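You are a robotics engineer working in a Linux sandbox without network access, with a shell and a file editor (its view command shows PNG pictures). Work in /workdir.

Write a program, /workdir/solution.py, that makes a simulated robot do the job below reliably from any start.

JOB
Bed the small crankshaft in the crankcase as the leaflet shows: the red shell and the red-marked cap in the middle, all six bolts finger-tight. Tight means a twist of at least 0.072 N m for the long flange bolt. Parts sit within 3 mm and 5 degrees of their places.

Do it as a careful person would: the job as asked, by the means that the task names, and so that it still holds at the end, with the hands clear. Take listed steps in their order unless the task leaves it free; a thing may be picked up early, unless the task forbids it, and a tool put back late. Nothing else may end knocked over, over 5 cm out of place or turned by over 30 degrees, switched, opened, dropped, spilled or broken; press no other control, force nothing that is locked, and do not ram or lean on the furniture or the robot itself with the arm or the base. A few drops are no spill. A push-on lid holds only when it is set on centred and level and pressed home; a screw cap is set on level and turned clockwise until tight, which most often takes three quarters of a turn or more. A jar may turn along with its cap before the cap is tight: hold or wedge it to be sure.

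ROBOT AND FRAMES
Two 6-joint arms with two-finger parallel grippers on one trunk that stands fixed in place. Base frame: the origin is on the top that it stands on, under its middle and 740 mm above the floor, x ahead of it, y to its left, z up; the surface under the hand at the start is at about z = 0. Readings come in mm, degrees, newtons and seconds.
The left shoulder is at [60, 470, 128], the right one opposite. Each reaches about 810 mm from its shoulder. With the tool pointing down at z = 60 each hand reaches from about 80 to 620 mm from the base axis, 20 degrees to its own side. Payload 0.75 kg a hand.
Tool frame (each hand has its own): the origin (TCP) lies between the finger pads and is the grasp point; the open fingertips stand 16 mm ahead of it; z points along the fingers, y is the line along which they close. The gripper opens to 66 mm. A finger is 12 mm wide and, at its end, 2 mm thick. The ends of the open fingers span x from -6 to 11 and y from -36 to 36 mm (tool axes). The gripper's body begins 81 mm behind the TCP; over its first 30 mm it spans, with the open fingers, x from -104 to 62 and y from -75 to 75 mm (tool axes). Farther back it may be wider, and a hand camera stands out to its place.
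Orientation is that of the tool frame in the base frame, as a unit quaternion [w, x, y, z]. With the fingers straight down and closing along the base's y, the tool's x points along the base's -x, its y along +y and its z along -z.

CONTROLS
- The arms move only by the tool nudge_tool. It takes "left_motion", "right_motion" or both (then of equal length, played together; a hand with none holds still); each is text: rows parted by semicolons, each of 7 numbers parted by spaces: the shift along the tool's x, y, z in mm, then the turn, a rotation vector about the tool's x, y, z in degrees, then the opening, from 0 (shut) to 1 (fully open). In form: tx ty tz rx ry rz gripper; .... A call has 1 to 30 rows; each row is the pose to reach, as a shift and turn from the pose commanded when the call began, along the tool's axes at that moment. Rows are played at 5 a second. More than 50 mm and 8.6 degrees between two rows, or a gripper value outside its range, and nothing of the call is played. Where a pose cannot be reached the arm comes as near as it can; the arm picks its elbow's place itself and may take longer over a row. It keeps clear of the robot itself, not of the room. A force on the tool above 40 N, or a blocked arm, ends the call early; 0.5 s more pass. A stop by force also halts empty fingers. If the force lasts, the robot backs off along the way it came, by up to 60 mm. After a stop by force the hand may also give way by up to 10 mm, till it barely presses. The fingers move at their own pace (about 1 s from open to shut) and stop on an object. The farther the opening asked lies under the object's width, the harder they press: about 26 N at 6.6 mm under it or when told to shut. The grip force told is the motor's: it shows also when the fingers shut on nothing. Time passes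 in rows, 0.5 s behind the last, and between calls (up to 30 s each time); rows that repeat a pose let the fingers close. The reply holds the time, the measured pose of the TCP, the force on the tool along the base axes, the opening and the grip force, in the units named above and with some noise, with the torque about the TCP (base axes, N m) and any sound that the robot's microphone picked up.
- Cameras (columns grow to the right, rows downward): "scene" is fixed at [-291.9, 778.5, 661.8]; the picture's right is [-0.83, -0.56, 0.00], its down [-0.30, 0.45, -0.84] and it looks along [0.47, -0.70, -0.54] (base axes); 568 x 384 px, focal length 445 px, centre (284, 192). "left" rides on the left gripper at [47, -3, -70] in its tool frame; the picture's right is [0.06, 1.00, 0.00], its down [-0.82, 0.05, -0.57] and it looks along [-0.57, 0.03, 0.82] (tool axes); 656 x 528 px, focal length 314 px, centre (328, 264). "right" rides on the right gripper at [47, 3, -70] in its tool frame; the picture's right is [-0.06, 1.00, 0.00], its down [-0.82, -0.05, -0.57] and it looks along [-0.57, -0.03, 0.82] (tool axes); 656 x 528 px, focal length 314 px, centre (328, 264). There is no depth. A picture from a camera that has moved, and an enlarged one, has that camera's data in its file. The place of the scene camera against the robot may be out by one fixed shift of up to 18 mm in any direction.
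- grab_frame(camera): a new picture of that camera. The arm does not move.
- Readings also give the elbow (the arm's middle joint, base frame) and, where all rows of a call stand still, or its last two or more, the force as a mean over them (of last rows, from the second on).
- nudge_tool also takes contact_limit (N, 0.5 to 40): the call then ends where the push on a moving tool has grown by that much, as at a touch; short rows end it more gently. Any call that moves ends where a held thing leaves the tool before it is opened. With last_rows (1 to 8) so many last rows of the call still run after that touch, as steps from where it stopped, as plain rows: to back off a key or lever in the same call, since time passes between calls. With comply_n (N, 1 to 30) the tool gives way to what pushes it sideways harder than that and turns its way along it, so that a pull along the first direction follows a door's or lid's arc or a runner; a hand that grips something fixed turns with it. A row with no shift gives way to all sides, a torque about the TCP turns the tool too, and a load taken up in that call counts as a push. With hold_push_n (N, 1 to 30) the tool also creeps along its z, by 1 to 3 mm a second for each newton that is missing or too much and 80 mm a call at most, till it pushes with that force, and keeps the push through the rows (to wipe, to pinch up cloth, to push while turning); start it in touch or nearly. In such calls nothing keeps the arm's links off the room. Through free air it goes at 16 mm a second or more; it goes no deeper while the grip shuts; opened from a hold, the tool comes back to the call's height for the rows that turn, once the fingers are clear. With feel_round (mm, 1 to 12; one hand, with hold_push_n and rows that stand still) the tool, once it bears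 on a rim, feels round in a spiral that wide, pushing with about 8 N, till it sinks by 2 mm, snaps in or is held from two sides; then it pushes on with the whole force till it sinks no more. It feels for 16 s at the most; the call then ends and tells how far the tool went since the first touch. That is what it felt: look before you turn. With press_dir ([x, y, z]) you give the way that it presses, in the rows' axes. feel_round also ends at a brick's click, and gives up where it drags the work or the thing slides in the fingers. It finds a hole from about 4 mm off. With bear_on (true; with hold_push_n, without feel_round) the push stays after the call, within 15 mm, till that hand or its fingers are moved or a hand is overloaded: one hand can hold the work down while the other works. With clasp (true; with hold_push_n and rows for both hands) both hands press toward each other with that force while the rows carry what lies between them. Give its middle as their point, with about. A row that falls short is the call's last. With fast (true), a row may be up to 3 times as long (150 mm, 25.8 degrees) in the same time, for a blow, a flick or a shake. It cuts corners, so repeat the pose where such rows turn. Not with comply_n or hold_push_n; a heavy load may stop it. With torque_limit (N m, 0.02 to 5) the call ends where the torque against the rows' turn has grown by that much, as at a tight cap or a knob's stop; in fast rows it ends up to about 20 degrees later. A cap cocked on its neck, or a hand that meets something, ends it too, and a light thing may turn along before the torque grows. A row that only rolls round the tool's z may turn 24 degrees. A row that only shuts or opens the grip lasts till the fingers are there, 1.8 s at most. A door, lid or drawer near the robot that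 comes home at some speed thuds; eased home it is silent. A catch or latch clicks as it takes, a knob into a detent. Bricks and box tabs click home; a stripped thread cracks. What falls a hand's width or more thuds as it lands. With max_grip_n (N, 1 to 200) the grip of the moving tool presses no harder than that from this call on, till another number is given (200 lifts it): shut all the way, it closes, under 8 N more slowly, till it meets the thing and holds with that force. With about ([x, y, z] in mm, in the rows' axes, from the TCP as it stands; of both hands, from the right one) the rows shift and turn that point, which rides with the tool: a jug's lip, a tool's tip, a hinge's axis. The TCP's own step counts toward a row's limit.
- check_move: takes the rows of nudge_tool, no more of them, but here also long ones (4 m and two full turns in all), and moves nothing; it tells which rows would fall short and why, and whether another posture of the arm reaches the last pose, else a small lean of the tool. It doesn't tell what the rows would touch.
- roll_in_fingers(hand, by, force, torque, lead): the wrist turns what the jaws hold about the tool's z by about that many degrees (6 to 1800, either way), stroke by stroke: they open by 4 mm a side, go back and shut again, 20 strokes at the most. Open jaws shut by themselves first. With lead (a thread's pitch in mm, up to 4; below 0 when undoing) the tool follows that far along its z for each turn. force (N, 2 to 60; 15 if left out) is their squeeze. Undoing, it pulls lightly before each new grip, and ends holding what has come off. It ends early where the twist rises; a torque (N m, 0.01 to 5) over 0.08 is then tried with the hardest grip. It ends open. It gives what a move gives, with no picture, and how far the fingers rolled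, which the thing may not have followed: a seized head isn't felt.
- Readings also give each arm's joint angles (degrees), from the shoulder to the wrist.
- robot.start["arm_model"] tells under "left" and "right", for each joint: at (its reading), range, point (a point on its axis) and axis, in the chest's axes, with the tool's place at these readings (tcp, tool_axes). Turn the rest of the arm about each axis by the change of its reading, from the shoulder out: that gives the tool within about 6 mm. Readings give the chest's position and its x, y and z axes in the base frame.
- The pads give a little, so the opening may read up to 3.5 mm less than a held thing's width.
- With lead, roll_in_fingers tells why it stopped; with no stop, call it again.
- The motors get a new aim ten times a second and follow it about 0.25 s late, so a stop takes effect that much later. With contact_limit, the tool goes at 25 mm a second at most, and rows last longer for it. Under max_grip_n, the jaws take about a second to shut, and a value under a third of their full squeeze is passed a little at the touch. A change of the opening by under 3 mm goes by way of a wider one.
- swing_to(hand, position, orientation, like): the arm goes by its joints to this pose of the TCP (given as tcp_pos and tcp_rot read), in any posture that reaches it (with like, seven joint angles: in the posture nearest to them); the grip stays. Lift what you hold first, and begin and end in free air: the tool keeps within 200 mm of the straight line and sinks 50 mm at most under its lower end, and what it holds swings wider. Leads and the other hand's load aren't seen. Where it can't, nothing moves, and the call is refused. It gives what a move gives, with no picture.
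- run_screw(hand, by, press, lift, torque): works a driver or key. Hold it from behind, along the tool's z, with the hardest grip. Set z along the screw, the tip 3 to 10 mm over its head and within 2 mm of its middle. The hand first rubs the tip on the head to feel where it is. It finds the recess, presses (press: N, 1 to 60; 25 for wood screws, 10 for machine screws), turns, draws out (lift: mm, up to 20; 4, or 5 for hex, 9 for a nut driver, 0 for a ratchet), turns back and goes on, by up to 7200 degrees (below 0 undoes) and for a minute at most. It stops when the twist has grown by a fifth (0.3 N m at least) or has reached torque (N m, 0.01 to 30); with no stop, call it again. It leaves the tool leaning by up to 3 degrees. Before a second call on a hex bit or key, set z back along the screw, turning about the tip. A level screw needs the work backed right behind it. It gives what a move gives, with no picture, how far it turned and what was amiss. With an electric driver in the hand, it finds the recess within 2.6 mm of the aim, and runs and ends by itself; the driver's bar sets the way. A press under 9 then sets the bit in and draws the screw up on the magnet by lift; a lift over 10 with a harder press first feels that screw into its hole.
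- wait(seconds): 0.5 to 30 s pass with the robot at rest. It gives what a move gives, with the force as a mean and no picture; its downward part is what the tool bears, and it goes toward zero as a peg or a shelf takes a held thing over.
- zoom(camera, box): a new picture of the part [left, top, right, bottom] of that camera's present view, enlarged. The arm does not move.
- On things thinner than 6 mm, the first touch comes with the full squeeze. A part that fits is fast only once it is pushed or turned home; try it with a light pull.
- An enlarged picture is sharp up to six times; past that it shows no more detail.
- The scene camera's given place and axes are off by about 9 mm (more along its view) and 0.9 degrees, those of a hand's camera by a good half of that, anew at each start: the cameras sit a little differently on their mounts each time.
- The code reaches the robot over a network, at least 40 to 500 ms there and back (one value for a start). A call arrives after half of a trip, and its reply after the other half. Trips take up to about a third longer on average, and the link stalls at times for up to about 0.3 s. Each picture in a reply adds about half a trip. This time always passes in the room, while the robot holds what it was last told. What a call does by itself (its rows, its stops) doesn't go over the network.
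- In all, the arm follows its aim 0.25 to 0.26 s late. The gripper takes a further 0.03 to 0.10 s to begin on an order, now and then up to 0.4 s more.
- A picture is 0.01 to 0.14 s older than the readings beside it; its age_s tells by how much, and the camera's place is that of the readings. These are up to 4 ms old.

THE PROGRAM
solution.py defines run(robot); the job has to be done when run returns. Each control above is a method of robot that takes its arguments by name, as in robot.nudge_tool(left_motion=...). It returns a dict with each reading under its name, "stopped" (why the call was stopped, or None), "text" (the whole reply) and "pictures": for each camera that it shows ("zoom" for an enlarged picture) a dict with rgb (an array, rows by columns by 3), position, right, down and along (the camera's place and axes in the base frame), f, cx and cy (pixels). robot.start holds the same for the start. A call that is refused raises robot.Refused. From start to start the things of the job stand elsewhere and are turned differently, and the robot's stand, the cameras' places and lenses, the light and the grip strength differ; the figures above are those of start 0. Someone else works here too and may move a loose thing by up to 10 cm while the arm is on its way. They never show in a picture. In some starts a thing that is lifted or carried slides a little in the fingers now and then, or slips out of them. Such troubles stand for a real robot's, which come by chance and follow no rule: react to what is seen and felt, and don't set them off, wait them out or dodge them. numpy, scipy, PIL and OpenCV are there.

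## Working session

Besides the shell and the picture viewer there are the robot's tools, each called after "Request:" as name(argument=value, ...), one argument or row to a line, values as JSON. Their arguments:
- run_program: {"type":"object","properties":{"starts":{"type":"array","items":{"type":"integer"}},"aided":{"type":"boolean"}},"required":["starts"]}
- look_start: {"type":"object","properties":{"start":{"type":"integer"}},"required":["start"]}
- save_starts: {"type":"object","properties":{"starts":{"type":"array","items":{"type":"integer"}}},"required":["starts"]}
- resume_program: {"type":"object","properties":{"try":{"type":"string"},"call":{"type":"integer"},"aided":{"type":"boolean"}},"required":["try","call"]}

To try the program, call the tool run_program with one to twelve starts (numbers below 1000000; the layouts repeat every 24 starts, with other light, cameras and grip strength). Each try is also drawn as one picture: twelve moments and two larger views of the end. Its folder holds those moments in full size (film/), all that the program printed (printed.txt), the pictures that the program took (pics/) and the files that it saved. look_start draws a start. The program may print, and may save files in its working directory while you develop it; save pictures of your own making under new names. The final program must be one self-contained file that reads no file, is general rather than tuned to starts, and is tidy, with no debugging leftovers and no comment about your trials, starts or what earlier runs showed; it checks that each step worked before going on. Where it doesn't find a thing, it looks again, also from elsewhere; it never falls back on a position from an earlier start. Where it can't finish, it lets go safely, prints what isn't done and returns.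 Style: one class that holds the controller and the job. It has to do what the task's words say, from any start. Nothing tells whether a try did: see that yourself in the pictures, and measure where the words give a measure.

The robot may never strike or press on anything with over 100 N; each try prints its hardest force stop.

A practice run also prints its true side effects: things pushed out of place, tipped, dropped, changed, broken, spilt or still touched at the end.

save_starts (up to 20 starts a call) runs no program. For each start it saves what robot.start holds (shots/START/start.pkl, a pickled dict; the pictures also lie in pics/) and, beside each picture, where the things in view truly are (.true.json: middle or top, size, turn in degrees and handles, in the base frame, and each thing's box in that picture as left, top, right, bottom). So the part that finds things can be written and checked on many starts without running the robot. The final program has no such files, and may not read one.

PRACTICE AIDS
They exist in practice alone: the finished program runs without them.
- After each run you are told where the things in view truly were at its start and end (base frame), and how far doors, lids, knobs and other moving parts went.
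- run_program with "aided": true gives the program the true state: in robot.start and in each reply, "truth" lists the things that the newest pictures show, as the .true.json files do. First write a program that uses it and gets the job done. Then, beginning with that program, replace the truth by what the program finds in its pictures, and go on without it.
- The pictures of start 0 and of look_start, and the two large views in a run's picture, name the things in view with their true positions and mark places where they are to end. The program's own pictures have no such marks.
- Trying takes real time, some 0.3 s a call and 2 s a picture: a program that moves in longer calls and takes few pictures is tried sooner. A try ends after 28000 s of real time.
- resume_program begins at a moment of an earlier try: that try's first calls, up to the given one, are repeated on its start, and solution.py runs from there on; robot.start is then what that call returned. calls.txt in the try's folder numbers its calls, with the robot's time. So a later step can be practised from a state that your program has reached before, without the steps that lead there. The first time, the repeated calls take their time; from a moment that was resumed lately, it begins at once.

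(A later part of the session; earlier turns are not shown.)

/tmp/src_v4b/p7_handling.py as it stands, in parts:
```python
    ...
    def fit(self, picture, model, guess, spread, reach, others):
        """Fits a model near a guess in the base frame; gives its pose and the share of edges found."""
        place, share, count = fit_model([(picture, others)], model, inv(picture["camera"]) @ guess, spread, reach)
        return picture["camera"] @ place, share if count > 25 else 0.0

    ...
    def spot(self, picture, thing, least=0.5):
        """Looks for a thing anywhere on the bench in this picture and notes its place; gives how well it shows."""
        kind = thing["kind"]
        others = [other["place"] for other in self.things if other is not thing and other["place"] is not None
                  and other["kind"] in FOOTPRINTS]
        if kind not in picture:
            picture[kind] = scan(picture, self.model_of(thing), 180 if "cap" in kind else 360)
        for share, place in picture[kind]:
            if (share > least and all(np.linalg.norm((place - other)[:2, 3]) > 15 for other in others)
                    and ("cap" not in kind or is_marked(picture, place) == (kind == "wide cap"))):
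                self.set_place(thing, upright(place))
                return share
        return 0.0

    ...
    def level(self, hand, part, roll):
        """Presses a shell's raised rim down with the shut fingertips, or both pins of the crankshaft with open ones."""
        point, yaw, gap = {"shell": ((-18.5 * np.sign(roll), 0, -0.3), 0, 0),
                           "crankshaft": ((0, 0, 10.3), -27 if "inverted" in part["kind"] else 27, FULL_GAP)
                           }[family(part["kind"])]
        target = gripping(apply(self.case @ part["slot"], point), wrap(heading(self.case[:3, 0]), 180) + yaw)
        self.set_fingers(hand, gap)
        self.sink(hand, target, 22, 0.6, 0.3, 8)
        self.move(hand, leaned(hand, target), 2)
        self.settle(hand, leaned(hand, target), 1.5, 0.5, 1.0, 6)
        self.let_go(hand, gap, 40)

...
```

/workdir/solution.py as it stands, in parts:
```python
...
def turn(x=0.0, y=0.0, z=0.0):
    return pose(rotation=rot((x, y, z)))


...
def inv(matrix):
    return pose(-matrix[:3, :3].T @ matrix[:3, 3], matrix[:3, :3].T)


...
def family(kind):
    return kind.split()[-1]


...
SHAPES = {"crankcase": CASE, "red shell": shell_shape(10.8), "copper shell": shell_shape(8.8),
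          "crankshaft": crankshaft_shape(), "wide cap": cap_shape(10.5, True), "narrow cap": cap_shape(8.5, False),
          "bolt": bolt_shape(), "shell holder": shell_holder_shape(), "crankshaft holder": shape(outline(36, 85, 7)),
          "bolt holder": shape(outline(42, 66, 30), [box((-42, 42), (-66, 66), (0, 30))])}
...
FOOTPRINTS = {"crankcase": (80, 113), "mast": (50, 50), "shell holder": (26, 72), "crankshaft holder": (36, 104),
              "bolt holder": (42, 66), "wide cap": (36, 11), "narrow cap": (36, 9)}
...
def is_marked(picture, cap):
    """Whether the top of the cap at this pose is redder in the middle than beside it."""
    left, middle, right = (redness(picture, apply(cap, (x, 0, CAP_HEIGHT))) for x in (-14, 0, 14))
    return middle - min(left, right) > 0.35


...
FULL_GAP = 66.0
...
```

```bash
cd /workdir && cat src/p8_recovery.py src/p9_job.py
```

```text
    # ------------------------------------------------------------ parts that have fallen

    def bodies(self, part):
        """The solids and poses of the mast and of all things but this part."""
        return [(MAST_FOOT, np.eye(4))] + [
            (SHAPES[thing["kind"]]["solids"] + BULK.get(thing["kind"], []), thing["place"])
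            for thing in self.things if thing is not part]

    def obstructed(self, points, part):
        """Which of the points lie in the bench, the mast or a thing other than this part."""
        return np.any([inside(apply(inv(place), points), solids) for solids, place in self.bodies(part)]
                      + [points[:, 2] < 0], axis=0)

    def could_rest(self, part, place):
        """Whether a part at this pose would be borne by something, and be neither in a thing nor one itself."""
        in_slot = any(same_place(holder["place"] @ slot, place) for holder, slot in self.free_slots(part))
        if in_slot and place[2, 2] > 0.7:
            return True
        model = fallen_shape(part["kind"])
        points, core = apply(place, model["edges"][:, :3]), apply(place, model["core"])
        kin = [other for other in self.things if other is not part and family(other["kind"]) == family(part["kind"])]
        return (self.obstructed(points - 4 * Z, part).any() and self.obstructed(points + 4 * Z, part).mean() < 0.08
                and all(np.linalg.norm((core - apply(other["place"], model["core"])).mean(0)) > 10 for other in kin)
                and all(np.linalg.norm((core.mean(0) - SHOULDER[hand])[:2]) > 105 for hand in HANDS))

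    def free_slots(self, part):
        """The empty places for this part, each a holder and a slot in it: its own holder's, then the crankcase's."""
        holder, kin = part["holder"], [other for other in self.things if family(other["kind"]) == family(part["kind"])]
        slots = [(holder, slot) for _, slot in CONTENTS[holder["kind"]]] if holder else []
        slots += [(self.crankcase, seat) for seat in SEATS[family(part["kind"])]]
        return [(holder, slot) for holder, slot in slots
                if not any(other["in"] is holder and same_place(slot, other["slot"]) for other in kin)]

    def screens(self, picture, part):
        """All that may hide the fallen part in this picture."""
        return [({"solids": solids}, inv(picture["camera"]) @ place) for solids, place in self.bodies(part)]

    def toward_leaflet(self, points):
        """How far points lie beyond the crankcase's middle on the leaflet's side; 0 past the leaflet's ends."""
        return apply(inv(self.case), points)[..., 0] * (np.abs(points[..., 1]) < 420)

    def guesses(self, picture, part):
        """Points where this picture may show the middle of the fallen part, the likeliest first."""
        model, screens, points = fallen_shape(part["kind"]), self.screens(picture, part), []
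        found = [fit for (up, period), height in itertools.product(WAYS_UP[family(part["kind"])], model["floors"][::2])
                 for fit in scan(picture, model, period, shift(z=height + 2) @ resting(model, up), screens)]
        for share, place in sorted(found, key=lambda fit: -fit[0]):
            middle = apply(place, model["core"].mean(0))
            if (share > 0.3 and self.could_rest(part, place) and self.toward_leaflet(middle) < 230
                    and all(np.linalg.norm(middle - point) > 15 for point in points)):
                points.append(middle)
        return points

    def ways_of_lying(self, part, point):
        """How a part may lie near a point, in a slot or not: a model, first poses and how far off they may be."""
        kind, fallen, foot = part["kind"], fallen_shape(part["kind"]), point * (1, 1, 0)
        turns = {"bolt": [turn(z=angle) for angle in range(0, 60, 10)], "cap": [turn()]}.get(
            family(kind), [turn(y=angle) for angle in range(-40, 41, 8)])
        for holder, slot in self.free_slots(part):
            if np.linalg.norm(((holder["place"] @ slot)[:3, 3] - point)[:2]) < 35:
                yield SHAPES[kind], [holder["place"] @ slot @ turned for turned in turns], 4.5
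        for (up, period), height in itertools.product(WAYS_UP[family(kind)], fallen["floors"]):
            rest = shift(z=height) @ resting(fallen, up)
            rest = pose(-apply(rest, fallen["core"].mean(0)) * (1, 1, 0)) @ rest
            if self.obstructed(foot + (height - 3) * Z + grid(X, Y, 20, 10), part).any():
                yield (SHAPES[kind] if up[2] == 1 else fallen,
                       [pose(foot, rot(Z * yaw)) @ rest for yaw in range(0, period, 6)], 18)

    def recognise(self, part, pictures, point):
        """Tries all ways of lying near a point on pictures from two sides; gives the best share of edges and pose."""
        kind, camera, fits = part["kind"], pictures[0]["camera"], [(0.0, None)]
        views = [(picture, [picture["fingers"]] + self.screens(picture, part)) for picture in pictures]
        for model, places, half in self.ways_of_lying(part, point):
            for _, start in sweep(pictures[0], model, [inv(camera) @ place for place in places],
                                  grid(camera[0, :3], camera[1, :3], half, 1.5), views[0][1][:1], 1.5):
                for spread, doubt in ((level_spread(camera @ start, 4, 0.7, 5), 0), ((4, 4, 4, 9, 9, 9), 0.07)):
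                    place = camera @ fit_model(views, model, start, spread, 3.0)[0]
                    if self.could_rest(part, place) and ("cap" not in kind or place[2, 2] > -0.7
                                                         or shows_lining(pictures[1], place)):
                        shares = [self.fit(picture, model, place, [0.7] * 6, 1.5, others)[1]
                                  for picture, others in views]
                        fits.append((np.mean(shares) - doubt + 0.03 * place[2, 2], place))
        return max(fits, key=lambda fit: fit[0])

    def examine(self, part, point):
        hand = HANDS[int(point[1] < 0)]
        across, pictures = unit(np.cross(Z, point - SHOULDER[hand])), []
        corners = point + grid(X, Y, 1, 2) * (30 + np.ptp(fallen_shape(part["kind"])["core"]))
        for aside in (-50, 50):
            above = point + aside * across
            above -= max(self.toward_leaflet(above) - 170, 0) * self.case[:3, 0]
            self.travel(hand, at_height(pointing_down(above), TRAVEL_HEIGHT))
            pictures.append(self.look(hand, corners))
        return self.recognise(part, pictures, point)

    def places_to_seek(self, part):
        """Points where a fallen part may be: where it was last, then what pictures from all over the bench suggest."""
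        last = apply(part["place"], fallen_shape(part["kind"])["core"].mean(0))
        yield np.r_[last[:2], min(last[2], 10 + CASE_HEIGHT * self.obstructed(np.array([(*last[:2], 40)]), part)[0])]
        stops = [(x, y * side) for x, y in ((-60, 200), (70, 110), (200, 170), (70, 300), (250, 450))
                 for side in (-1, 1)]
        stops = sorted(stops + [(last[0] - 40, last[1] + aside) for aside in (-30, 30)],
                       key=lambda stop: np.linalg.norm(stop - last[:2] + (40, 0)))
        slots = sorted((apply(holder["place"], slot[:3, 3]) for holder, slot in self.free_slots(part)),
                       key=lambda slot: np.linalg.norm((slot - last)[:2]))
        for index, (x, y) in enumerate(stops):
            yield from self.guesses(self.look_over(HANDS[int(y < 0)], x, y), part)[:3]
            yield from slots[index:index + 1]

    def hunt(self, part):
        """Seeks a fallen part and notes its pose."""
        share, place, tried = 0.53, None, []
        for point in self.places_to_seek(part):
            if all(np.linalg.norm((point - earlier)[:2]) > 8 for earlier in tried):
                tried.append(point)
                share, place = max((share, place), self.examine(part, point), key=lambda fit: fit[0])
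            if share > 0.66 - 0.01 * min(len(tried), 8):
                break
        if place is None:
            raise RuntimeError(f"a {part['kind']} that slipped from the fingers was not found again")
        part["place"] = place @ turn(z=heading(place[2, :2])) if part["kind"] == "bolt" else place

    def hunt_crankshaft(self, part):
        """Seeks the crankshaft where it was last, then along its way, and notes its pose and which way up it is."""
        model, home, case = SHAPES["crankshaft"], part["holder"]["place"][:3, 3], self.case[:3, 3]
        hand = HANDS[int(home[1] < 0)]
        way = [case + share * (home - case) + ahead * X for ahead in (0, 90, -90) for share in (0, 0.33, 0.67, 1)]
        for point in [part["place"][:3, 3]] + way:
            x = np.clip(point[0] - 50, 120 - abs(point[1]) / 2, 250)
            pictures = [self.look_over(hand, x, point[1] + aside) for aside in (-45, 45)]
            views = [(picture, [picture["fingers"]] + self.screens(picture, part)) for picture in pictures]
            slots = [holder["place"] @ slot for holder, slot in self.free_slots(part)]
            for starts in itertools.chain([slots], (scan_tumbled(picture, model, point) for picture in pictures)):
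                share, place = fit_tumbled(views, model, starts)
                if share > 0.52:
                    inverted = place[2, 2] < 0
                    part.update(kind="inverted crankshaft" if inverted else "crankshaft",
                                place=place @ turn(y=180 * inverted))
                    return
        raise RuntimeError("the crankshaft slipped from the fingers and was not found again")

    def stands_ready(self, part):
        """Whether a part stands as it can be taken: upright on the bench, in its holder or in a seat."""
        if part["place"][2, 2] < np.cos(np.radians(9)):
            return False
        for holder, slot in self.free_slots(part):
            if same_place(holder["place"] @ slot, part["place"]):
                part.update({"in": holder, "slot": slot})
                return True
        if part["holder"] is None and part["place"][2, 3] < 3 and part["place"][2, 2] > np.cos(np.radians(4)):
            part["place"] = at_height(upright(part["place"]), 0)
            return True
        return False

    def bare_spot(self, hand, part):
        """A place beside the arm with nothing on it, nor where the hand reaches out when it leans."""
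        side = SIDE[hand]
        picture = self.look_over(hand, 270, 490 * side)
        spots = [np.array((x, y * side, 0.0)) for y in (460, 490, 430) for x in (290, 320, 350)]
        area = np.vstack([grid(X, Y, 50, 10), 80 * side * Y + grid(X, 0.5 * Y, 80, 10)])

        def covered(spot):
            points = (spot + area)[np.linalg.norm((spot + area - part["place"][:3, 3])[:, :2], axis=1) > 60]
            return np.sum(clutter(picture, apply(inv(picture["camera"]), points)) == 1)
        return min(spots, key=covered)

    def regrasps(self, hand, part, spot):
        """Ways (grip, goal, width) to bring a fallen part a step nearer to standing ready, the best first.

        At the bare spot a part is turned over by taking it with the hand leaning and rolling the wrist."""
        kind, model, away, ways = part["kind"], fallen_shape(part["kind"]), SIDE[hand] * Y, []
        same = [np.eye(4)] + [turn(z=180)] * (HANDLING[kind]["period"] == 180)

        def at_spot(up, outward):
            rest = resting(model, up)
            return pose(spot, rot(Z * (heading(away) - heading(rest[:3, :3] @ outward)))) @ rest

        for alike, (up, point, closing, width, onto) in itertools.product(same, regrips(kind)):
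            place = part["place"] @ alike
            if angle_between(place[2, :3], up) > 50 and family(kind) != "crankshaft":
                continue
            turns = angle_between(up, onto) > 1
            steps = [(up, at_spot(up, onto if turns else np.cross(up, closing)), 5)]
            there = np.linalg.norm((place[:3, 3] - spot)[:2]) < 45 and angle_between(place[:3, :3] @ onto, away) < 35
            if part["holder"] and onto[2] == 1 and (there and kind == "bolt" or not turns):
                steps += [(onto, holder["place"] @ slot @ turn(z=yaw), 0) for holder, slot in self.free_slots(part)
                          for yaw in range(0, 360, 20 if kind == "bolt" else HANDLING[kind]["period"])
                          if holder is part["holder"]]
            elif turns and there:
                steps += [(onto, at_spot(onto, up), 0)]
            for (top, goal, cost), sign in itertools.product(steps, (-1, 1)):
                ahead = -unit(np.cross(closing, np.cross(place[2, :3] + top, closing)))
                axes = np.stack([sign * np.cross(closing, ahead), sign * closing, ahead], axis=1)
                grip = pose(point + 2.5 * ahead, axes) @ pose(-FINGERTIP)
                if within_reach(hand, place @ grip) and within_reach(hand, goal @ grip):
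                    body = np.vstack([apply(where @ grip, HAND_OUTLINE) for where in (place, goal)])
                    by_leaflet = self.toward_leaflet(body) > 115 + body[:, 2] / 2
                    risk = (10 * self.obstructed(apply(place @ grip, finger_outline(width + 10)), part).sum()
                            + by_leaflet.sum() - min(body[:, 2].min(), 40) / 40)
                    if not self.obstructed(body, part).any():
                        ways.append((cost + risk, alike @ grip, goal @ inv(alike), width))
        return [way[1:] for way in sorted(ways, key=lambda way: way[0])]

    def transfer(self, hand, part, grip, goal, width):
        """Takes a fallen part with this grip (the tool's pose in its frame) and puts it down at the goal."""
        model = fallen_shape(part["kind"])
        self.travel(hand, backed_off(part["place"] @ grip, 50))
        middle = apply(part["place"], model["core"].mean(0))
        picture = self.look(hand, middle + grid(X, Y, 1, 2) * np.ptp(model["core"]))
        place, share = self.fit(picture, model, part["place"], level_spread(part["place"], 3, 0.2, 3), 3.0,
                                self.occluders(picture, [part]))
        if share > 0.5:
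            part["place"] = place
        if self.grasp(hand, part, part["place"] @ grip, width, 12):
            self.put_down(hand, part, goal)

    def put_down(self, hand, part, goal):
        """Sets the held part down on the bench, in its holder or in a seat, and lets go."""
        holder = part["holder"]
        self.travel(hand, shift(z=45) @ goal @ inv(part["held"]))
        if self.gap(hand) < 3:
            part["place"] = self.tool(hand) @ part["held"]
            return
        stowing = holder and np.linalg.norm((goal - holder["place"])[:2, 3]) < 60
        if stowing:
            place, share = self.fit_standing(self.look(hand), holder, 4, (-2, 0, 2), 0.2)
            goal = (place if share > 0.45 else holder["place"]) @ inv(holder["place"]) @ goal
        part["place"], target = goal, goal @ inv(part["held"])
        if part["kind"] == "bolt" and goal[2, 2] > 0.9:
            if self.feel_for_hole(hand, shift(z=-6) @ target) is None:
                self.move(hand, shift(z=30) @ target, 3)
            self.let_go(hand, 27)
        else:
            self.sink(hand, target, 12, 0.8, 1.0, 6)
            if self.gap(hand) > 3:
                self.move(hand, shift(z=1 if stowing else -1) @ target, 2)
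            self.let_go(hand, self.gap(hand) + 12, 50)
        part["held"] = None
        self.call("wait", seconds=3)

    def empty_hands(self):
        """Puts what is still held back where it was taken, and opens the fingers."""
        for hand in HANDS:
            for part in self.things:
                if part["held"] is not None and self.opening[hand] == 0 and self.gap(hand) > 4:
                    self.put_down(hand, part, part["taken at"])
            if self.opening[hand] < 1:
                self.let_go(hand, self.gap(hand) + 10, 20)
        for part in self.things:
            part["held"] = None

    def reseat_shells(self):
        """Puts the shells right again, which a falling crankshaft may have knocked."""
        for shell in self.contents(self.crankcase):
            hand, seat = HANDS[int(shell["holder"]["place"][1, 3] < 0)], shell["slot"]
            self.travel(hand, gripping(apply(self.case @ seat, 20 * Z)))
            saddle = self.fit_case(self.look(hand)) @ seat
            self.sink(hand, gripping(saddle[:3, 3], wrap(heading(saddle[:3, 0]), 180)), 5, 0.6, 0.8)
            self.squeeze_flush(hand, saddle, HANDLING[shell["kind"]]["width"], 22)
            if not self.sits(hand, shell) and shell["in"] is not self.crankcase:
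                self.install(shell["kind"], seat)

    def recover(self, part):
        """Finds a part that has slipped from the fingers and sets it up to be taken again."""
        holder, heavy = part["holder"], family(part["kind"]) == "crankshaft"
        part.update({"in": None, "slot": None, "missed": 0})
        for attempt in range(10):
            self.empty_hands()
            (self.hunt_crankshaft if heavy else self.hunt)(part)
            if self.stands_ready(part):
                if heavy and attempt and part["in"] is holder:
                    self.reseat_shells()
                return
            hand = HANDS[int((holder or part)["place"][1, 3] < 0)]
            if holder:
                before = holder["place"]
                self.locate(hand, holder, pointing_down(before[:3, 3]))
                # An empty holder looks the same from both ends.
                if before[:3, 0] @ holder["place"][:3, 0] < 0 and not self.contents(holder):
                    holder["place"] = holder["place"] @ turn(z=180)
            way = next((way for way in self.regrasps(hand, part, self.bare_spot(hand, part))[:12]
                        if self.clear(hand, part["place"] @ way[0]) and self.clear(hand, way[1] @ way[0])), None)
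            if way is not None:
                self.transfer(hand, part, *way)
            elif not self.drag(hand, part):
                break
        raise RuntimeError(f"a {part['kind']} that slipped from the fingers could not be set up again")

    # ------------------------------------------------------------ tightening

    def resists(self, hand, gap):
        """Whether the bolt in the fingers twists back harder than it did running freely, or prises them apart."""
        twisted = self.reading[hand + "_wrist_torque"][2]
        if twisted > np.median(self.free_twist[hand]) + 0.125 or self.gap(hand) > gap + 0.7:
            return True
        self.free_twist[hand].append(twisted)
        return False

    def run_in(self, hand, bolt, care):
        """Turns a bolt in by half turns of the wrist, the last care mm in small steps; tells whether it resists."""
        tips, proud = HANDLING["bolt"]["tips"], bolt["slot"][2, 3] - CAP_HEIGHT
        self.set_fingers(hand, FULL_GAP)
        self.travel(hand, shift(z=20) @ pose(bolt["place"][:3, 3]) @ gripping(tips))
        picture = self.look(hand, apply(bolt["place"], grid(X, Y, 30, 60)))
        head = self.fit_standing(picture, bolt, 2, range(-30, 30, 10), 0.1)[0]
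        first = 90 - 15 * SIDE[hand]
        grip = pose(head[:3, 3], rot(Z * (first + wrap(heading(head[:3, 0]) - first, 60)))) @ gripping(tips)
        self.set_fingers(hand, 22)
        self.move(hand, shift(z=14) @ grip)
        self.move(hand, grip, 4)
        sunk, tight, gripped = 0.0, False, True
        while sunk < proud + 2.5 and gripped and not tight:
            across, tries = (1.0, 3) if sunk else (0.5, 12)
            self.settle(hand, shift(z=-min(sunk, proud)) @ grip, across, 0.8, (0.5, 0.5, 2), tries)
            self.set_fingers(hand, 0)
            step, gap = 180 if sunk < proud - care else 20, self.gap(hand)
            for _ in range(180 // step):
                gripped = (self.play(hand, [self.aim[hand] @ turn(z=step * share) for share in (0.5, 1)])
                           and self.gap(hand) > HANDLING["bolt"]["width"] - 1.5)
                sunk += step / 360 * BOLT_PITCH
                tight = gripped and self.resists(hand, gap)
                if tight or not gripped:
                    break
            else:
                self.opening[hand] = 22 / FULL_GAP
                self.play(hand, [self.aim[hand] @ turn(z=angle) for angle in (0, -90, -180)])
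        self.set_fingers(hand, 24)
        self.let_go(hand, 24, 22)
        bolt["slot"] = shift(z=-min(sunk, proud)) @ bolt["slot"]
        return tight

    def tighten(self, bolt):
        """Tells whether the bolt was brought to resist with its flange down on the cap."""
        hand = min(HANDS, key=lambda hand: np.linalg.norm(bolt["place"][:3, 3] - SHOULDER[hand]))
        for care in (1.4, 3, 3, 3, 3):
            tight, counted = self.run_in(hand, bolt, care), bolt["slot"][2, 3] - CAP_HEIGHT
            error = self.inspect(hand, bolt)
            seen = counted if error is None else max(counted + error[2], 0)
            bolt["slot"] = at_height(bolt["slot"], CAP_HEIGHT + (counted if abs(seen - counted) < 2.2 else seen))
            bolt["place"] = self.case @ bolt["slot"]
            if tight and min(counted, seen) < 1.2 and seen < 3:
                return True
        return False

    # ------------------------------------------------------------ the job

    def install(self, kind, seat, relay=None):
        """Brings a part of this kind to its seat, by way of the relay seat where it takes both arms."""
        loose = [part for part in self.things if part["kind"] == kind and part["in"] is not self.crankcase]
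        part = min(loose, key=lambda part: min(np.linalg.norm(part["place"][:3, 3] - SHOULDER[hand]) for hand in HANDS))
        nominal = inv(gripping(HANDLING[kind]["tips"]))
        for _ in range(20):
            hands = sorted(HANDS, key=lambda hand: np.linalg.norm(part["place"][:3, 3] - SHOULDER[hand]))
            ways = [(hand, goal) for goal in (seat, relay) for hand in hands if goal is not None
                    and self.grasps(hand, part) and self.approach(hand, part, goal, nominal)[0]]
            if not ways:
                raise RuntimeError(f"the {kind} lies out of reach")
            hand, goal = ways[0]
            if self.take(hand, part):
                self.set_in(hand, part, goal)
            if part["held"] is not None:
                part["place"] = self.tool(hand) @ part["held"]
                self.recover(part)
            if part["in"] is self.crankcase and self.sits(hand, part) and same_place(part["slot"], seat):
                return
        raise RuntimeError(f"the {kind} could not be set in")

    def prepare(self):
        for hand in HANDS:
            self.move(hand, at_height(self.tool(hand), max(self.tool(hand)[2, 3], 240)))
            self.park(hand)
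        for hand in HANDS:
            self.calibrate(hand)
        if not self.read_flywheel_end():
            raise RuntimeError("the label at the flywheel end was not found")
        self.crankcase = self.add_thing("crankcase", self.case)
        standing = [self.add_thing(kind, None) for kind in ON_THE_BENCH]
        for holder in standing:
            for kind, slot in CONTENTS.get(holder["kind"], ()):
                self.add_thing(kind, None, holder, slot)
        missing = self.survey(standing)
        if missing:
            raise RuntimeError("not found: " + ", ".join(thing["kind"] for thing in missing))

    def seats(self):
        """The bearings' places along the crankcase, the one that both arms reach best coming last."""
        return sorted(SADDLES, key=lambda y: -abs(apply(self.case, y * Y)[1]))

    def fit_shells(self):
        holder = next(thing for thing in self.things if thing["kind"] == "shell holder")
        hand = HANDS[int(holder["place"][1, 3] < 0)]
        any(self.locate(hand, holder, pointing_down(holder["place"][:3, 3])) for _ in range(3))
        for y in sorted(SADDLES, key=abs):
            self.install("copper shell" if y else "red shell", shift(y=y))
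        self.put_back(holder)

    def crankshaft(self):
        return next(part for part in self.things if family(part["kind"]) == "crankshaft")

    def fit_crankshaft(self):
        self.install("crankshaft", np.eye(4))

    def check_crankshaft(self):
        """Levels the crankshaft, which turns freely in its bearings; tells whether it lies level, keyway up."""
        hand = HANDS[int(self.case[1, 3] < 0)]
        self.travel(hand, gripping(apply(self.case, 70 * Z)))
        error = self.true_up(hand, self.crankshaft())
        return error is not None and abs(error[4]) < 5 and self.crankshaft()["kind"] == "crankshaft"

    def turn_keyway_up(self):
        """Turns the crankshaft in its closed bearings by its nose, in strokes of the leaning hand."""
        shaft, nose = self.crankshaft(), self.case @ shift(y=96)
        hand, shaft["kind"] = HANDS[int(nose[1, 3] < 0)], "crankshaft"
        grip = inv(nose) @ gripping(apply(nose, -4 * Z), wrap(heading(nose[:3, 0]), 180) - 90 * SIDE[hand])
        for _ in range(3):
            self.travel(hand, gripping(apply(self.case, 70 * Z)))
            picture = self.look(hand)
            seat, others = self.fit_case(picture), self.occluders(picture, [shaft])
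            fits = [self.fit(picture, SHAPES["crankshaft"], seat @ turn(y=roll), (0.5, 1, 0.5, 0.3, 8, 0.3), 1.5, others)
                    for roll in range(0, 360, 15)]
            place, share = max(fits, key=lambda fit: fit[1])
            roll = untwist(inv(seat) @ place)[4]
            if share < 0.48 or abs(roll) < 12:
                return
            strokes = int(abs(roll) / 46) + 1
            leans = 12 * np.sign(nose[0, 0]) + roll / strokes * np.linspace(0.5, -0.5, 4)
            first, *rest = (nose @ turn(y=lean) @ grip for lean in leans)
            self.travel(hand, backed_off(first, 50))
            for _ in range(strokes):
                self.set_fingers(hand, 36)
                self.sink(hand, first, 0, 0.7, 1.0, 4, 8)
                self.set_fingers(hand, 0)
                all(self.move(hand, tool, 2) for tool in rest)
            self.set_fingers(hand, 36)
            self.move(hand, nose @ grip, 4)
            self.let_go(hand, 36, 50)

    def fit_caps(self):
        for y in self.seats():
            self.install("narrow cap" if y else "wide cap", shift(y=y), shift(y=self.seats()[-1]))
        self.check_crankshaft()

    def fit_bolts(self):
        height = CAP_HEIGHT + BOLT_PROUD
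        near = min((-BOLT_X, BOLT_X), key=lambda x: apply(self.case, x * X)[0])
        for y, x in itertools.product(self.seats(), (-near, near)):
            self.install("bolt", shift(x, y, height), shift(near, self.seats()[-1], height))

    def tighten_bolts(self):
        loose = [bolt for bolt in self.contents(self.crankcase) if bolt["kind"] == "bolt" and not self.tighten(bolt)]
        if loose:
            raise RuntimeError(f"{len(loose)} of the bolts would not come tight")
        if not self.check_crankshaft():
            self.turn_keyway_up()
            if not self.check_crankshaft():
                print("Not confirmed: that the crankshaft lies level with its keyway up.")

    def work(self):
        """Does the steps in the leaflet's order; after one that fails, lets go and says what is left."""
        steps = {"finding the parts": self.prepare, "laying the shells": self.fit_shells,
                 "laying the crankshaft": self.fit_crankshaft, "setting the caps on": self.fit_caps,
                 "putting the bolts in": self.fit_bolts, "tightening the bolts": self.tighten_bolts}
        try:
            for name in list(steps):
                steps[name]()
                del steps[name]
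            print("Done: the crankshaft is bedded and all six bolts are finger-tight.")
        except Exception as trouble:
            print(f"Stopped: {trouble}. Not done: {', '.join(steps)}.")
        try:
            self.empty_hands()
            for hand in HANDS:
                self.park(hand)
        except Exception as trouble:
            print(f"Not done: taking the hands clear ({trouble}).")


def run(robot):
    Assembler(robot).work()
```

```bash
cd /workdir && sed -n 1,12p src/p3_models.py && sed -n 195,246p src/p3_models.py && python3 tools/lint.py 2>&1 | tail -20; cat tools/lint.py | head -40
```

```text
# ---------------------------------------------------------------- the parts
# All frames have y along the crankshaft and z up. The crankcase's origin is the middle of the
# middle bearing, on the parting plane; the flywheel end is -y and the label lies at -x.

SADDLES = (-66.0, 0.0, 66.0)
BOLT_X = 26.5
CASE_HOLES = np.array([(x, y, 0) for y in SADDLES for x in (-BOLT_X, BOLT_X)]
                      + [(x, y, 0) for y in (-66, -33, 0, 33, 66) for x in (-54.5, 54.5)], float)


SHAPES = {"crankcase": CASE, "red shell": shell_shape(10.8), "copper shell": shell_shape(8.8),
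          "crankshaft": crankshaft_shape(), "wide cap": cap_shape(10.5, True), "narrow cap": cap_shape(8.5, False),
          "bolt": bolt_shape(), "shell holder": shell_holder_shape(), "crankshaft holder": shape(outline(36, 85, 7)),
          "bolt holder": shape(outline(42, 66, 30), [box((-42, 42), (-66, 66), (0, 30))])}
SHAPES["inverted crankshaft"] = combine([(SHAPES["crankshaft"], turn(y=180))])
CONTENTS = {"shell holder": [("red shell" if y < 0 else "copper shell", shift(0, y, 30)) for y in (-52, 0, 52)],
            "crankshaft holder": [("crankshaft", shift(z=42))],
            "bolt holder": [("bolt", shift(x, y, 44)) for x in (-23, 23) for y in (-46, 0, 46)]}
FOOTPRINTS = {"crankcase": (80, 113), "mast": (50, 50), "shell holder": (26, 72), "crankshaft holder": (36, 104),
              "bolt holder": (42, 66), "wide cap": (36, 11), "narrow cap": (36, 9)}
ON_THE_BENCH = ("shell holder", "bolt holder", "wide cap", "narrow cap", "narrow cap", "crankshaft holder")

# Where the fingertips take each part and how wide it reads there, its weight (N), the turn after which it
# looks the same, the room that the fingers get round it and how far above its seat it is looked at.
HANDLING = {kind: dict(zip(("tips", "width", "weight", "period", "room", "hover"), row)) for kind, *row in (
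    ("red shell", (0, 0, -19), 21.0, 0.0, 180, 14, 28),
    ("copper shell", (0, 0, -19), 16.8, 0.0, 180, 14, 28),
    ("crankshaft", (0, 0, 10), 41.0, 13.0, 360, 12, 45),
    ("inverted crankshaft", (0, 0, 10), 41.0, 13.0, 360, 12, 45),
    ("wide cap", (0, 0, 23.5), 21.4, 2.2, 180, 6, 38),
    ("narrow cap", (0, 0, 23.5), 17.2, 1.8, 180, 6, 38),
    ("bolt", (-2.8, 0, 4), 12.0, 0.0, 60, 11, 39))}
BOLT_PROUD = 8.0
BOLT_PITCH = 1.25
SEATS = {"shell": [shift(y=y) for y in SADDLES], "crankshaft": [np.eye(4)], "cap": [shift(y=y) for y in SADDLES],
         "bolt": [shift(x, y, CAP_HEIGHT + BOLT_PROUD) for x in (-BOLT_X, BOLT_X) for y in SADDLES]}

# The directions that can point up when a part has fallen, each with the turn after which it looks the same.
LYING = X + 0.11 * Z
WAYS_UP = {"cap": ((Z, 180), (Y, 360), (-Z, 180), (X, 360)), "shell": ((Z, 180), (-Z, 180), (Y, 360)),
           "bolt": ((LYING, 360), (-Z, 10))}

# What the hand must keep out of, beside the solids of the models.
BULK = {"crankcase": [box((-61, 61), (-88, 88), (-72, 0)), box((-80, 80), (-113, 113), (-72, -64))],
        "shell holder": [box((-26, 26), (-72, 72), (0, 7))],
        "crankshaft holder": [box((-36, 36), (-85, 85), (0, 7))]}
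HAND_OUTLINE = np.array([(x, y, z) for x in (-35, 35) for y in (-75, -25, 25, 75) for z in (-81, -130)]
                        + [(-104, 0, -81), (-70, 0, -81), (68, 0, -70), (0, -40, -200), (0, 40, -200)])
MAST_FOOT = [rod(0 * Z, 60 * Z, 58)]


def regrips(kind):
    """For each way up of a fallen part: where the fingers take it, the axis along which they close, its width
    there and the way up in which they put it down. All is in the part's frame."""
    width = HANDLING[kind]["width"]
    return [(unit(up), np.array(point, float), closing, width, unit(onto)) for up, point, closing, width, onto in {
        "cap": [(Z, (0, 0, 21), Y, width, Z), (Z, (26.5, 0, 20), Y, width, Z), (Y, (26.5, 0, 14), Z, 28, X),
                (-Y, (26.5, 0, 14), Z, 28, X), (-Z, (26.5, 0, 14), Y, width, X), (X, (26.5, 0, 14), Y, width, Z)],
        "shell": [(Z, (11, 0, -12), Y, width, Z), (-Z, (8, 0, -8), Y, width, X), (Y, (0, 0, -0.5), X, 34, Z),
                  (-Y, (0, 0, -0.5), X, 34, Z)],
        "bolt": [(LYING, (0.8, 0, -20), Y, 7, Z), (LYING, (0.8, 0, -27), Y, 7, LYING), (-Z, (0, 0, -22), Y, 7, LYING)],
        "crankshaft": [(Z, (0, 0, 12), Y, width, Z)]}[family(kind)]]
unused def lay_shell
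unused arg lay_shell seat
unused def lay_crankshaft
unused def lay_cap
unused arg lay_cap seat
unused def lay_bolt
unused arg lay_bolt part
unused arg lay_bolt seat
unused import sys
2192 lines; 23 over 120; 21 over 125; longest 238
import ast,re,collections
src=open('/workdir/solution.py').read(); t=ast.parse(src)
words=collections.Counter(re.findall(r'[A-Za-z_]\w*',src))
for n in ast.walk(t):
    if isinstance(n,ast.FunctionDef):
        if words[n.name]<2: print('unused def',n.name)
        loads={x.id for x in ast.walk(n) if isinstance(x,ast.Name) and isinstance(x.ctx,ast.Load)}
        for x in ast.walk(n):
            if isinstance(x,ast.Name) and isinstance(x.ctx,ast.Store) and x.id not in loads and x.id!='_': print('unused var',n.name,x.id)
        for a in n.args.args:
            if a.arg not in loads and a.arg!='self': print('unused arg',n.name,a.arg)
for n in t.body:
    if isinstance(n,ast.Assign):
        for x in ast.walk(n.targets[0]):
            if isinstance(x,ast.Name) and words[x.id]<2: print('unused const',x.id)
    if isinstance(n,(ast.Import,ast.ImportFrom)):
        for a in n.names:
            if words[a.asname or a.name]<2: print('unused import',a.name)
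import builtins
defined={x.id for x in ast.walk(t) if isinstance(x,ast.Name) and isinstance(x.ctx,ast.Store)}|{x.name for x in ast.walk(t) if isinstance(x,(ast.FunctionDef,ast.ClassDef,ast.ExceptHandler))}|{x.arg for x in ast.walk(t) if isinstance(x,ast.arg)}|{(a.asname or a.name) for x in ast.walk(t) if isinstance(x,(ast.Import,ast.ImportFrom)) for a in x.names}|set(dir(builtins))
for x in ast.walk(t):
    if isinstance(x,ast.Name) and x.id not in defined: print('undefined',x.id,x.lineno)
L=src.split('\n'); print(len(L),'lines;',sum(len(l)>120 for l in L),'over 120;',sum(len(l)>125 for l in L),'over 125; longest',max(map(len,L)))
```

```bash
cd /workdir && python3 - <<'E'
import re
p='src/p7_handling.py'; s=open(p).read()
old='''            if (share > least and all(np.linalg.norm((place - other)[:2, 3]) > 15 for other in others)
                    and ("cap" not in kind or is_marked(picture, place) == (kind == "wide cap"))):
'''
new='''            beside_case = (np.abs(inv(self.case) @ place)[:2, 3] > FOOTPRINTS["crankcase"]).any()
            if (share > least and beside_case and all(np.linalg.norm((place - other)[:2, 3]) > 15 for other in others)
                    and ("cap" not in kind or is_marked(picture, place) == (kind == "wide cap"))):
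'''
assert old in s; s=s.replace(old,new)
old='''        point, yaw, gap = {"shell": ((-18.5 * np.sign(roll), 0, -0.3), 0, 0),
                           "crankshaft": ((0, 0, 10.3), -27 if "inverted" in part["kind"] else 27, FULL_GAP)
                           }[family(part["kind"])]
'''
new='''        if "shell" in part["kind"]:
            point, yaw, gap = (-18.5 * np.sign(roll), 0, -0.3), 0, 0
        else:
            point, yaw, gap = (0, 0, 10.3), -27 if "inverted" in part["kind"] else 27, FULL_GAP
'''
assert old in s; s=s.replace(old,new)
open(p,'w').write(s)
p='src/p9_job.py'; s=open(p).read()
old='''            fits = [self.fit(picture, SHAPES["crankshaft"], seat @ turn(y=roll), (0.5, 1, 0.5, 0.3, 8, 0.3), 1.5, others)
                    for roll in range(0, 360, 15)]
'''
new='''            fits = [self.fit(picture, SHAPES["crankshaft"], seat @ turn(y=roll), (0.5, 1, 0.5, 0.3, 8, 0.3), 1.5,
                             others) for roll in range(0, 360, 15)]
'''
assert old in s; s=s.replace(old,new)
open(p,'w').write(s)
E
./build.sh final && python3 tools/lint.py && awk 'length>120{print FILENAME": "FNR": "length}' solution.py; sed -n 1,30p solution.py; cat src/p6_control.py
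```

```text
unused def run
unused def __init__
unused def lay_shell
unused arg lay_shell seat
unused def lay_crankshaft
unused def lay_cap
unused arg lay_cap seat
unused def lay_bolt
unused arg lay_bolt part
unused arg lay_bolt seat
2058 lines; 0 over 120; 0 over 125; longest 120
"""Beds the small crankshaft in its crankcase: shells, crankshaft, caps, then six bolts, finger-tight.

Parts are found and measured by fitting edge models to the hand cameras' pictures. The fixed crankcase
is the gauge from which the errors of the joint readings and of the camera mounts are learnt.
"""
import contextlib
import itertools

import cv2
import numpy as np
from scipy import ndimage
from scipy.optimize import least_squares
from scipy.spatial import ConvexHull
from scipy.spatial.transform import Rotation

X, Y, Z = np.eye(3)


# ---------------------------------------------------------------- rigid motions (mm, degrees)

def rot(vector):
    return Rotation.from_rotvec(np.radians(vector)).as_matrix()


def rotvec(matrix):
    return np.degrees(Rotation.from_matrix(matrix[:3, :3]).as_rotvec())


def pose(position=(0, 0, 0), rotation=np.eye(3)):
    out = np.eye(4)


class Assembler:
    """Drives both arms through the job. Poses are true ones, in the base frame, unless called read."""

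    def __init__(self, robot):
        self.robot = robot
        self.reading = robot.start
        self.aim = {hand: self.read_pose(hand) for hand in HANDS}
        self.aim_known = {hand: False for hand in HANDS}
        self.opening = {hand: 1.0 for hand in HANDS}
        self.load = {hand: 0.0 for hand in HANDS}
        self.extra_push = {hand: np.zeros((2, 6)) for hand in HANDS}
        self.offsets = {hand: np.zeros(6) for hand in HANDS}
        self.read_mount = {hand: inv(self.read_pose(hand)) @ camera_reading(robot.start["pictures"][hand])
                           for hand in HANDS}
        self.finger_mount, self.mount = dict(self.read_mount), dict(self.read_mount)
        self.plain_view = {hand: robot.start["pictures"][hand] for hand in HANDS}
        self.free_twist = {hand: [0.11] for hand in HANDS}
        self.case = None
        self.case_views = []
        self.things = []
        self.crankcase = None

    # ------------------------------------------------------------ readings

    def call(self, control, **arguments):
        reply = getattr(self.robot, control)(**arguments)
        if "left_tcp_pos" in reply:
            self.reading = reply
        return reply

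    def read_pose(self, hand):
        w, x, y, z = self.reading[hand + "_tcp_rot"]
        return pose(self.reading[hand + "_tcp_pos"], Rotation.from_quat((x, y, z, w)).as_matrix())

    def read_joints(self, hand):
        """The joint readings, sharpened by the reading of the tool's pose."""
        joints = np.delete(self.reading[hand + "_joint angles"], 2) * JOINT_SIGNS[hand]
        weights = np.array((0.4, 0.4, 0.4, 0.6, 0.6, 0.6))
        jacobian = tool_jacobian(hand, joints) * weights[:, None]
        error = pose_error(self.read_pose(hand), tool_pose(hand, joints)) * weights
        return joints + np.linalg.solve(jacobian.T @ jacobian + np.eye(6), jacobian.T @ error)

    def tool(self, hand):
        return tool_pose(hand, self.read_joints(hand) + self.offsets[hand])

    def gap(self, hand):
        return self.reading[hand + "_finger_gap"]

    # ------------------------------------------------------------ motion

    def play(self, hand, aims, **options):
        """Plays read poses as rows; tells whether all of them ran."""
        rows, last = [], self.aim[hand]
        for aim in aims:
            step = untwist(inv(last) @ aim)
            longest_turn = 8 if np.abs(step[:5]).max() > 1e-6 else 23
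            count = int(max(np.linalg.norm(step[:3]) / 46, np.linalg.norm(step[3:]) / longest_turn)) + 1
            rows += [last @ twist(step * (index + 1) / count) for index in range(count)]
            last = aim
        while rows:
            steps = [untwist(inv(self.aim[hand]) @ row) for row in rows[:30]]
            count = next((index for index, step in enumerate(steps) if np.linalg.norm(step[3:]) > 156), len(steps))
            reply = self.call("nudge_tool", **{hand + "_motion": as_rows(steps[:count], self.opening[hand])}, **options)
            if reply["stopped"] or "out of reach" in reply["text"]:
                self.aim_known[hand] = False
                self.restore_aim(hand)
                return False
            self.aim[hand], rows = rows[count - 1], rows[count:]
        return True

    def aim_for(self, hand, joints, push=np.zeros(6)):
        """The read pose that holds the joints here, or pushes them (-1..1) just through their friction."""
        sag, friction = sag_and_friction(hand, joints, self.load[hand])
        backward, forward = self.extra_push[hand]
        return tool_pose(hand, joints - sag + (forward - backward) / 2 + push * (friction + (forward + backward) / 2))

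    def move(self, hand, target, pace=22.0, **options):
        """Takes the tool along a straight line, at about pace mm a row."""
        self.restore_aim(hand)
        start, here = self.tool(hand), self.read_joints(hand)
        there = joints_for(hand, target) - self.offsets[hand]
        count = int(max(np.linalg.norm(target[:3, 3] - start[:3, 3]) / pace, np.abs(there - here)[3:].max() / 6)) + 1
        path = [here]
        for share in np.arange(1, count + 1) / count:
            share -= 0.7 * np.sin(2 * np.pi * share) / (2 * np.pi)
            between = tool_pose(hand, here + share * (there - here) + self.offsets[hand])
            between[:3, 3] = start[:3, 3] + share * (target[:3, 3] - start[:3, 3])
            path.append(joints_for(hand, between) - self.offsets[hand])
        pushes = np.tanh(np.diff(path, axis=0) * count / 0.08)
        aims = [self.aim_for(hand, joints, push) for joints, push in zip(path[1:], pushes)]
        return self.play(hand, [self.aim_for(hand, here, pushes[0])] + aims + [aims[-1], self.aim_for(hand, there)],
                         **options)

    def make_way(self, hand):
        other = HANDS[hand == "left"]
        if self.tool(other)[1, 3] * SIDE[other] < 270:
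            self.park(other)

    def travel(self, hand, target):
        """Goes up, across and down to the target, with the other hand out of the way."""
        self.make_way(hand)
        here = self.tool(hand)
        stops = [target]
        if np.linalg.norm((target - here)[:2, 3]) > 8 or np.linalg.norm(pose_error(target, here)[3:]) > 15:
            stops[:0] = [at_height(stop, TRAVEL_HEIGHT) for stop in (here, target) if stop[2, 3] < TRAVEL_HEIGHT - 5]
        return all(self.move(hand, leaned(hand, stop)) for stop in stops)

    def park(self, hand):
        here = self.tool(hand)
        if here[2, 3] < TRAVEL_HEIGHT - 5:
            self.move(hand, leaned(hand, at_height(here, TRAVEL_HEIGHT)))
        self.move(hand, pointing_down((150, 300 * SIDE[hand], 240)))

    def clear(self, hand, target):
        """Whether the arm gets down to this pose without meeting the robot, by its readings and in truth."""
        if not within_reach(hand, target):
            return False
        self.make_way(hand)
        here, there = self.read_joints(hand), joints_for(hand, target)
        path = [at_height(tool_pose(hand, here + share * (there - here)), 215) for share in (0.33, 0.67, 1)]
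        rows = [np.zeros(6)]
        for stop in [leaned(hand, stop) for stop in path] + [target, tool_pose(hand, there - self.offsets[hand])]:
            row = untwist(inv(self.aim[hand]) @ stop)
            other_way = row[3:] - 360 * unit(row[3:])
            row[3:] = min(row[3:], other_way, key=lambda vector: np.linalg.norm(vector - rows[-1][3:]))
            rows.append(row)
        return "fall short" not in self.call("check_move", **{hand + "_motion": as_rows(rows[1:], 1)})["text"]

    def settle(self, hand, target, across=0.35, height=0.8, angle=0.5, tries=30):
        """Works the joints through their friction in short pulses until the tool rests at the target."""
        there = joints_for(hand, target) - self.offsets[hand]
        tolerance = np.r_[np.broadcast_to(across, 2), height, np.broadcast_to(angle, 3)]
        lever = np.abs(tool_jacobian(hand, there) / tolerance[:, None]).max(0)
        friction, learnt = sag_and_friction(hand, there, self.load[hand])[1], self.extra_push[hand]
        for _ in range(tries):
            if (np.abs(pose_error(target, self.tool(hand))) < tolerance).all():
                return True
            here = self.read_joints(hand)
            push = np.where(np.abs(there - here) * lever > 0.4, np.sign(there - here), 0)
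            goal = np.where(push, there, here)
            pulse = self.aim_for(hand, goal, push)
            if not self.play(hand, [pulse, pulse, self.aim_for(hand, goal)]):
                break
            reached = self.read_joints(hand)
            short = np.clip(0.5 * (goal - reached) * push, -0.8 * friction, 0.4 * friction)
            short += 0.12 * friction * ((reached - here) * push < 0.03)
            self.extra_push[hand] = np.clip(self.extra_push[hand] + short * np.stack([push < 0, push > 0]),
                                            -2 * friction, 2.5 * friction)
        self.extra_push[hand] = np.minimum(self.extra_push[hand], learnt)
        return False

    def bear(self, hand, load):
        """Takes up a weight (N) where the tool stands; a negative one presses straight down."""
        here = self.read_joints(hand)
        aims = []
        for self.load[hand] in np.linspace(self.load[hand], load, 4)[1:]:
            aims.append(self.aim_for(hand, here))
        return self.play(hand, aims)

    def restore_aim(self, hand):
        """Rows count from the arm's aim, which a stop leaves unknown: sets one that holds the arm where it is."""
        if not self.aim_known[hand]:
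            joints = self.read_joints(hand)
            self.aim[hand] = tool_pose(hand, joints - sag_and_friction(hand, joints, self.load[hand])[0])
            x, y, z, w = Rotation.from_matrix(self.aim[hand][:3, :3]).as_quat().tolist()
            with contextlib.suppress(self.robot.Refused):
                self.call("swing_to", hand=hand, position=self.aim[hand][:3, 3].tolist(), orientation=[w, x, y, z],
                          like=list(self.reading[hand + "_joint angles"]))
                self.aim_known[hand] = True

    def set_fingers(self, hand, gap, **options):
        self.opening[hand] = float(np.clip(gap / FULL_GAP, 0, 1))
        self.play(hand, [self.aim[hand]] * 3, **options)

    # ------------------------------------------------------------ pictures

    def look(self, hand, points=None):
        """A picture from the resting hand, enlarged to hold the points; "camera" is its true pose."""
        self.call("wait", seconds=0.6)
        if points is None:
            picture = self.call("grab_frame", camera=hand)["pictures"][hand]
        else:
            plain = self.plain_view[hand]
            size = np.array(plain["rgb"].shape[1::-1], float)
            pixels = np.clip(project(plain, apply(inv(self.tool(hand) @ self.mount[hand]), points)), 0, size)
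            half = size / 2 * np.clip((np.ptp(pixels, axis=0) / size).max(), 0.25, 1)
            centre = np.clip((pixels.min(0) + pixels.max(0)) / 2, half, size - half)
            frame = [int(edge) for edge in (*(centre - half), *(centre + half))]
            picture = self.call("zoom", camera=hand, box=frame)["pictures"]["zoom"]
        picture = dict(picture, hand=hand, gap=self.gap(hand))
        picture["joints"] = joints_for(hand, camera_reading(picture) @ inv(self.read_mount[hand]))
        self.orient(picture)
        return picture

    def orient(self, picture):
        hand = picture["hand"]
        picture["tool"] = tool_pose(hand, picture["joints"] + self.offsets[hand])
        picture["camera"] = picture["tool"] @ self.mount[hand]
        picture["fingers"] = (finger_shape(picture["gap"])["hiders"], inv(self.mount[hand]))

    # ------------------------------------------------------------ calibration

    def find_fingers(self, hand):
        """Measures where the camera sits on the hand, from the fingers that it sees."""
        self.set_fingers(hand, 30)
        picture = self.look(hand, apply(self.tool(hand), [(22, y, z) for y in (-38, 38) for z in (-25, 55)]))
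        fingers, nominal = finger_shape(picture["gap"]), inv(self.read_mount[hand])
        fits = [fit_model([(picture, ())], fingers, nominal @ pose(start), (5, 5, 7, 0.3, 0.3, 0.3), 4.0, nominal)
                for start in itertools.product((-6, 0, 6), (-6, 0, 6), (-9, 0, 9))]
        place, share = max(fits, key=lambda fit: fit[1])[:2]
        self.set_fingers(hand, FULL_GAP)
        if share > 0.7:
            self.finger_mount[hand] = self.mount[hand] = inv(place)
        return share > 0.7

    def learn_offsets(self):
        """Solves for the crankcase's pose and the errors of joints and mounts that explain all views of it."""
        def unpack(unknown):
            errors = dict(zip(HANDS, unknown[4:].reshape(2, 12)))
            return (pose(unknown[:3], rot(Z * unknown[3])), {hand: errors[hand][:6] for hand in HANDS},
                    {hand: pose(FINGERTIP) @ twist(errors[hand][6:]) @ pose(-FINGERTIP) @ self.finger_mount[hand]
                     for hand in HANDS})

        def misfit(unknown):
            case, offsets, mount = unpack(unknown)
            errors = [untwist(inv(tool_pose(hand, joints + offsets[hand]) @ mount[hand] @ seen) @ case)
                      / (0.6, 0.6, 0.7, 0.2, 0.25, 0.15) for hand, joints, seen in self.case_views]
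            spread = (0.7, 0.7, 0.7, 4, 4, 4, 0.5, 0.1, 0.7, 0.5, 0.5, 0.2)
            return np.r_[np.ravel(errors), (unknown[4:].reshape(2, 12) / spread).ravel(),
                         (unknown[2] - CASE_HEIGHT) / 0.3]

        start = np.r_[self.case[:3, 3], heading(self.case[:3, 0]),
                      np.ravel([np.r_[self.offsets[hand], np.zeros(6)] for hand in HANDS])]
        self.case, self.offsets, self.mount = unpack(least_squares(misfit, start, loss="soft_l1", f_scale=2.0).x)

    def view_crankcase(self, hand, target):
        """Looks at the crankcase from this pose and learns from it; tells whether it was seen."""
        self.move(hand, target)
        known = any(view[0] == hand for view in self.case_views)
        corners = [(x, y, 0) for x in (-75, 75) for y in (-95, 95)]
        picture = self.look(hand, apply(self.case, corners) if known else None)
        fit = None
        if known:
            fit = fit_model([(picture, [picture["fingers"]])], CASE, inv(picture["camera"]) @ self.case,
                            (5, 5, 5, 2, 2, 2), 5.0)
        if fit is None or fit[1] < 0.6 or fit[2] < 200:
            fit = find_crankcase(picture, picture["camera"], [picture["fingers"]])
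        if fit is None:
            return False
        seen = fit[0]
        if (picture["camera"] @ seen)[:3, 0] @ (X if self.case is None else self.case[:3, 0]) < 0:
            seen = seen @ turn(z=180)
        if self.case is None:
            self.case = picture["camera"] @ seen
        self.case_views.append((hand, picture["joints"], seen))
        self.learn_offsets()
        return True

    def calibrate(self, hand):
        side = SIDE[hand]
        any(self.find_fingers(hand) for _ in range(3))
        stops = ((90, 150, 235, -30), (100, 100, 235, 0), (150, 200, 235, -70), (120, 60, 200, -20), (110, 150, 200, 0),
                 (150, 120, 200, -80))
        if not any(self.view_crankcase(hand, pointing_down((x, y * side, z), yaw * side)) for x, y, z, yaw in stops):
            raise RuntimeError("the crankcase was not found")
        for x, y, z, yaw in ((-25, 70, 110, -30), (0, 90, 100, -80), (-35, 20, 100, 0), (-30, -20, 70, 35),
                             (0, 10, 65, 0), (35, 70, 90, -120)):
            target = pointing_down(self.case[:3, 3] + (x, y * side, z), yaw * side)
            while np.linalg.norm(to_wrist(hand, target)) > LONGEST_REACH - 15:
                target[1, 3] += 5 * side
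            self.view_crankcase(hand, target)
        self.park(hand)
```

```bash
cd /workdir && cp solution.py tools/solution_v4.py && rm -rf /tmp/src_v4 && cp -r src /tmp/src_v4
```

```text
(no output)
```

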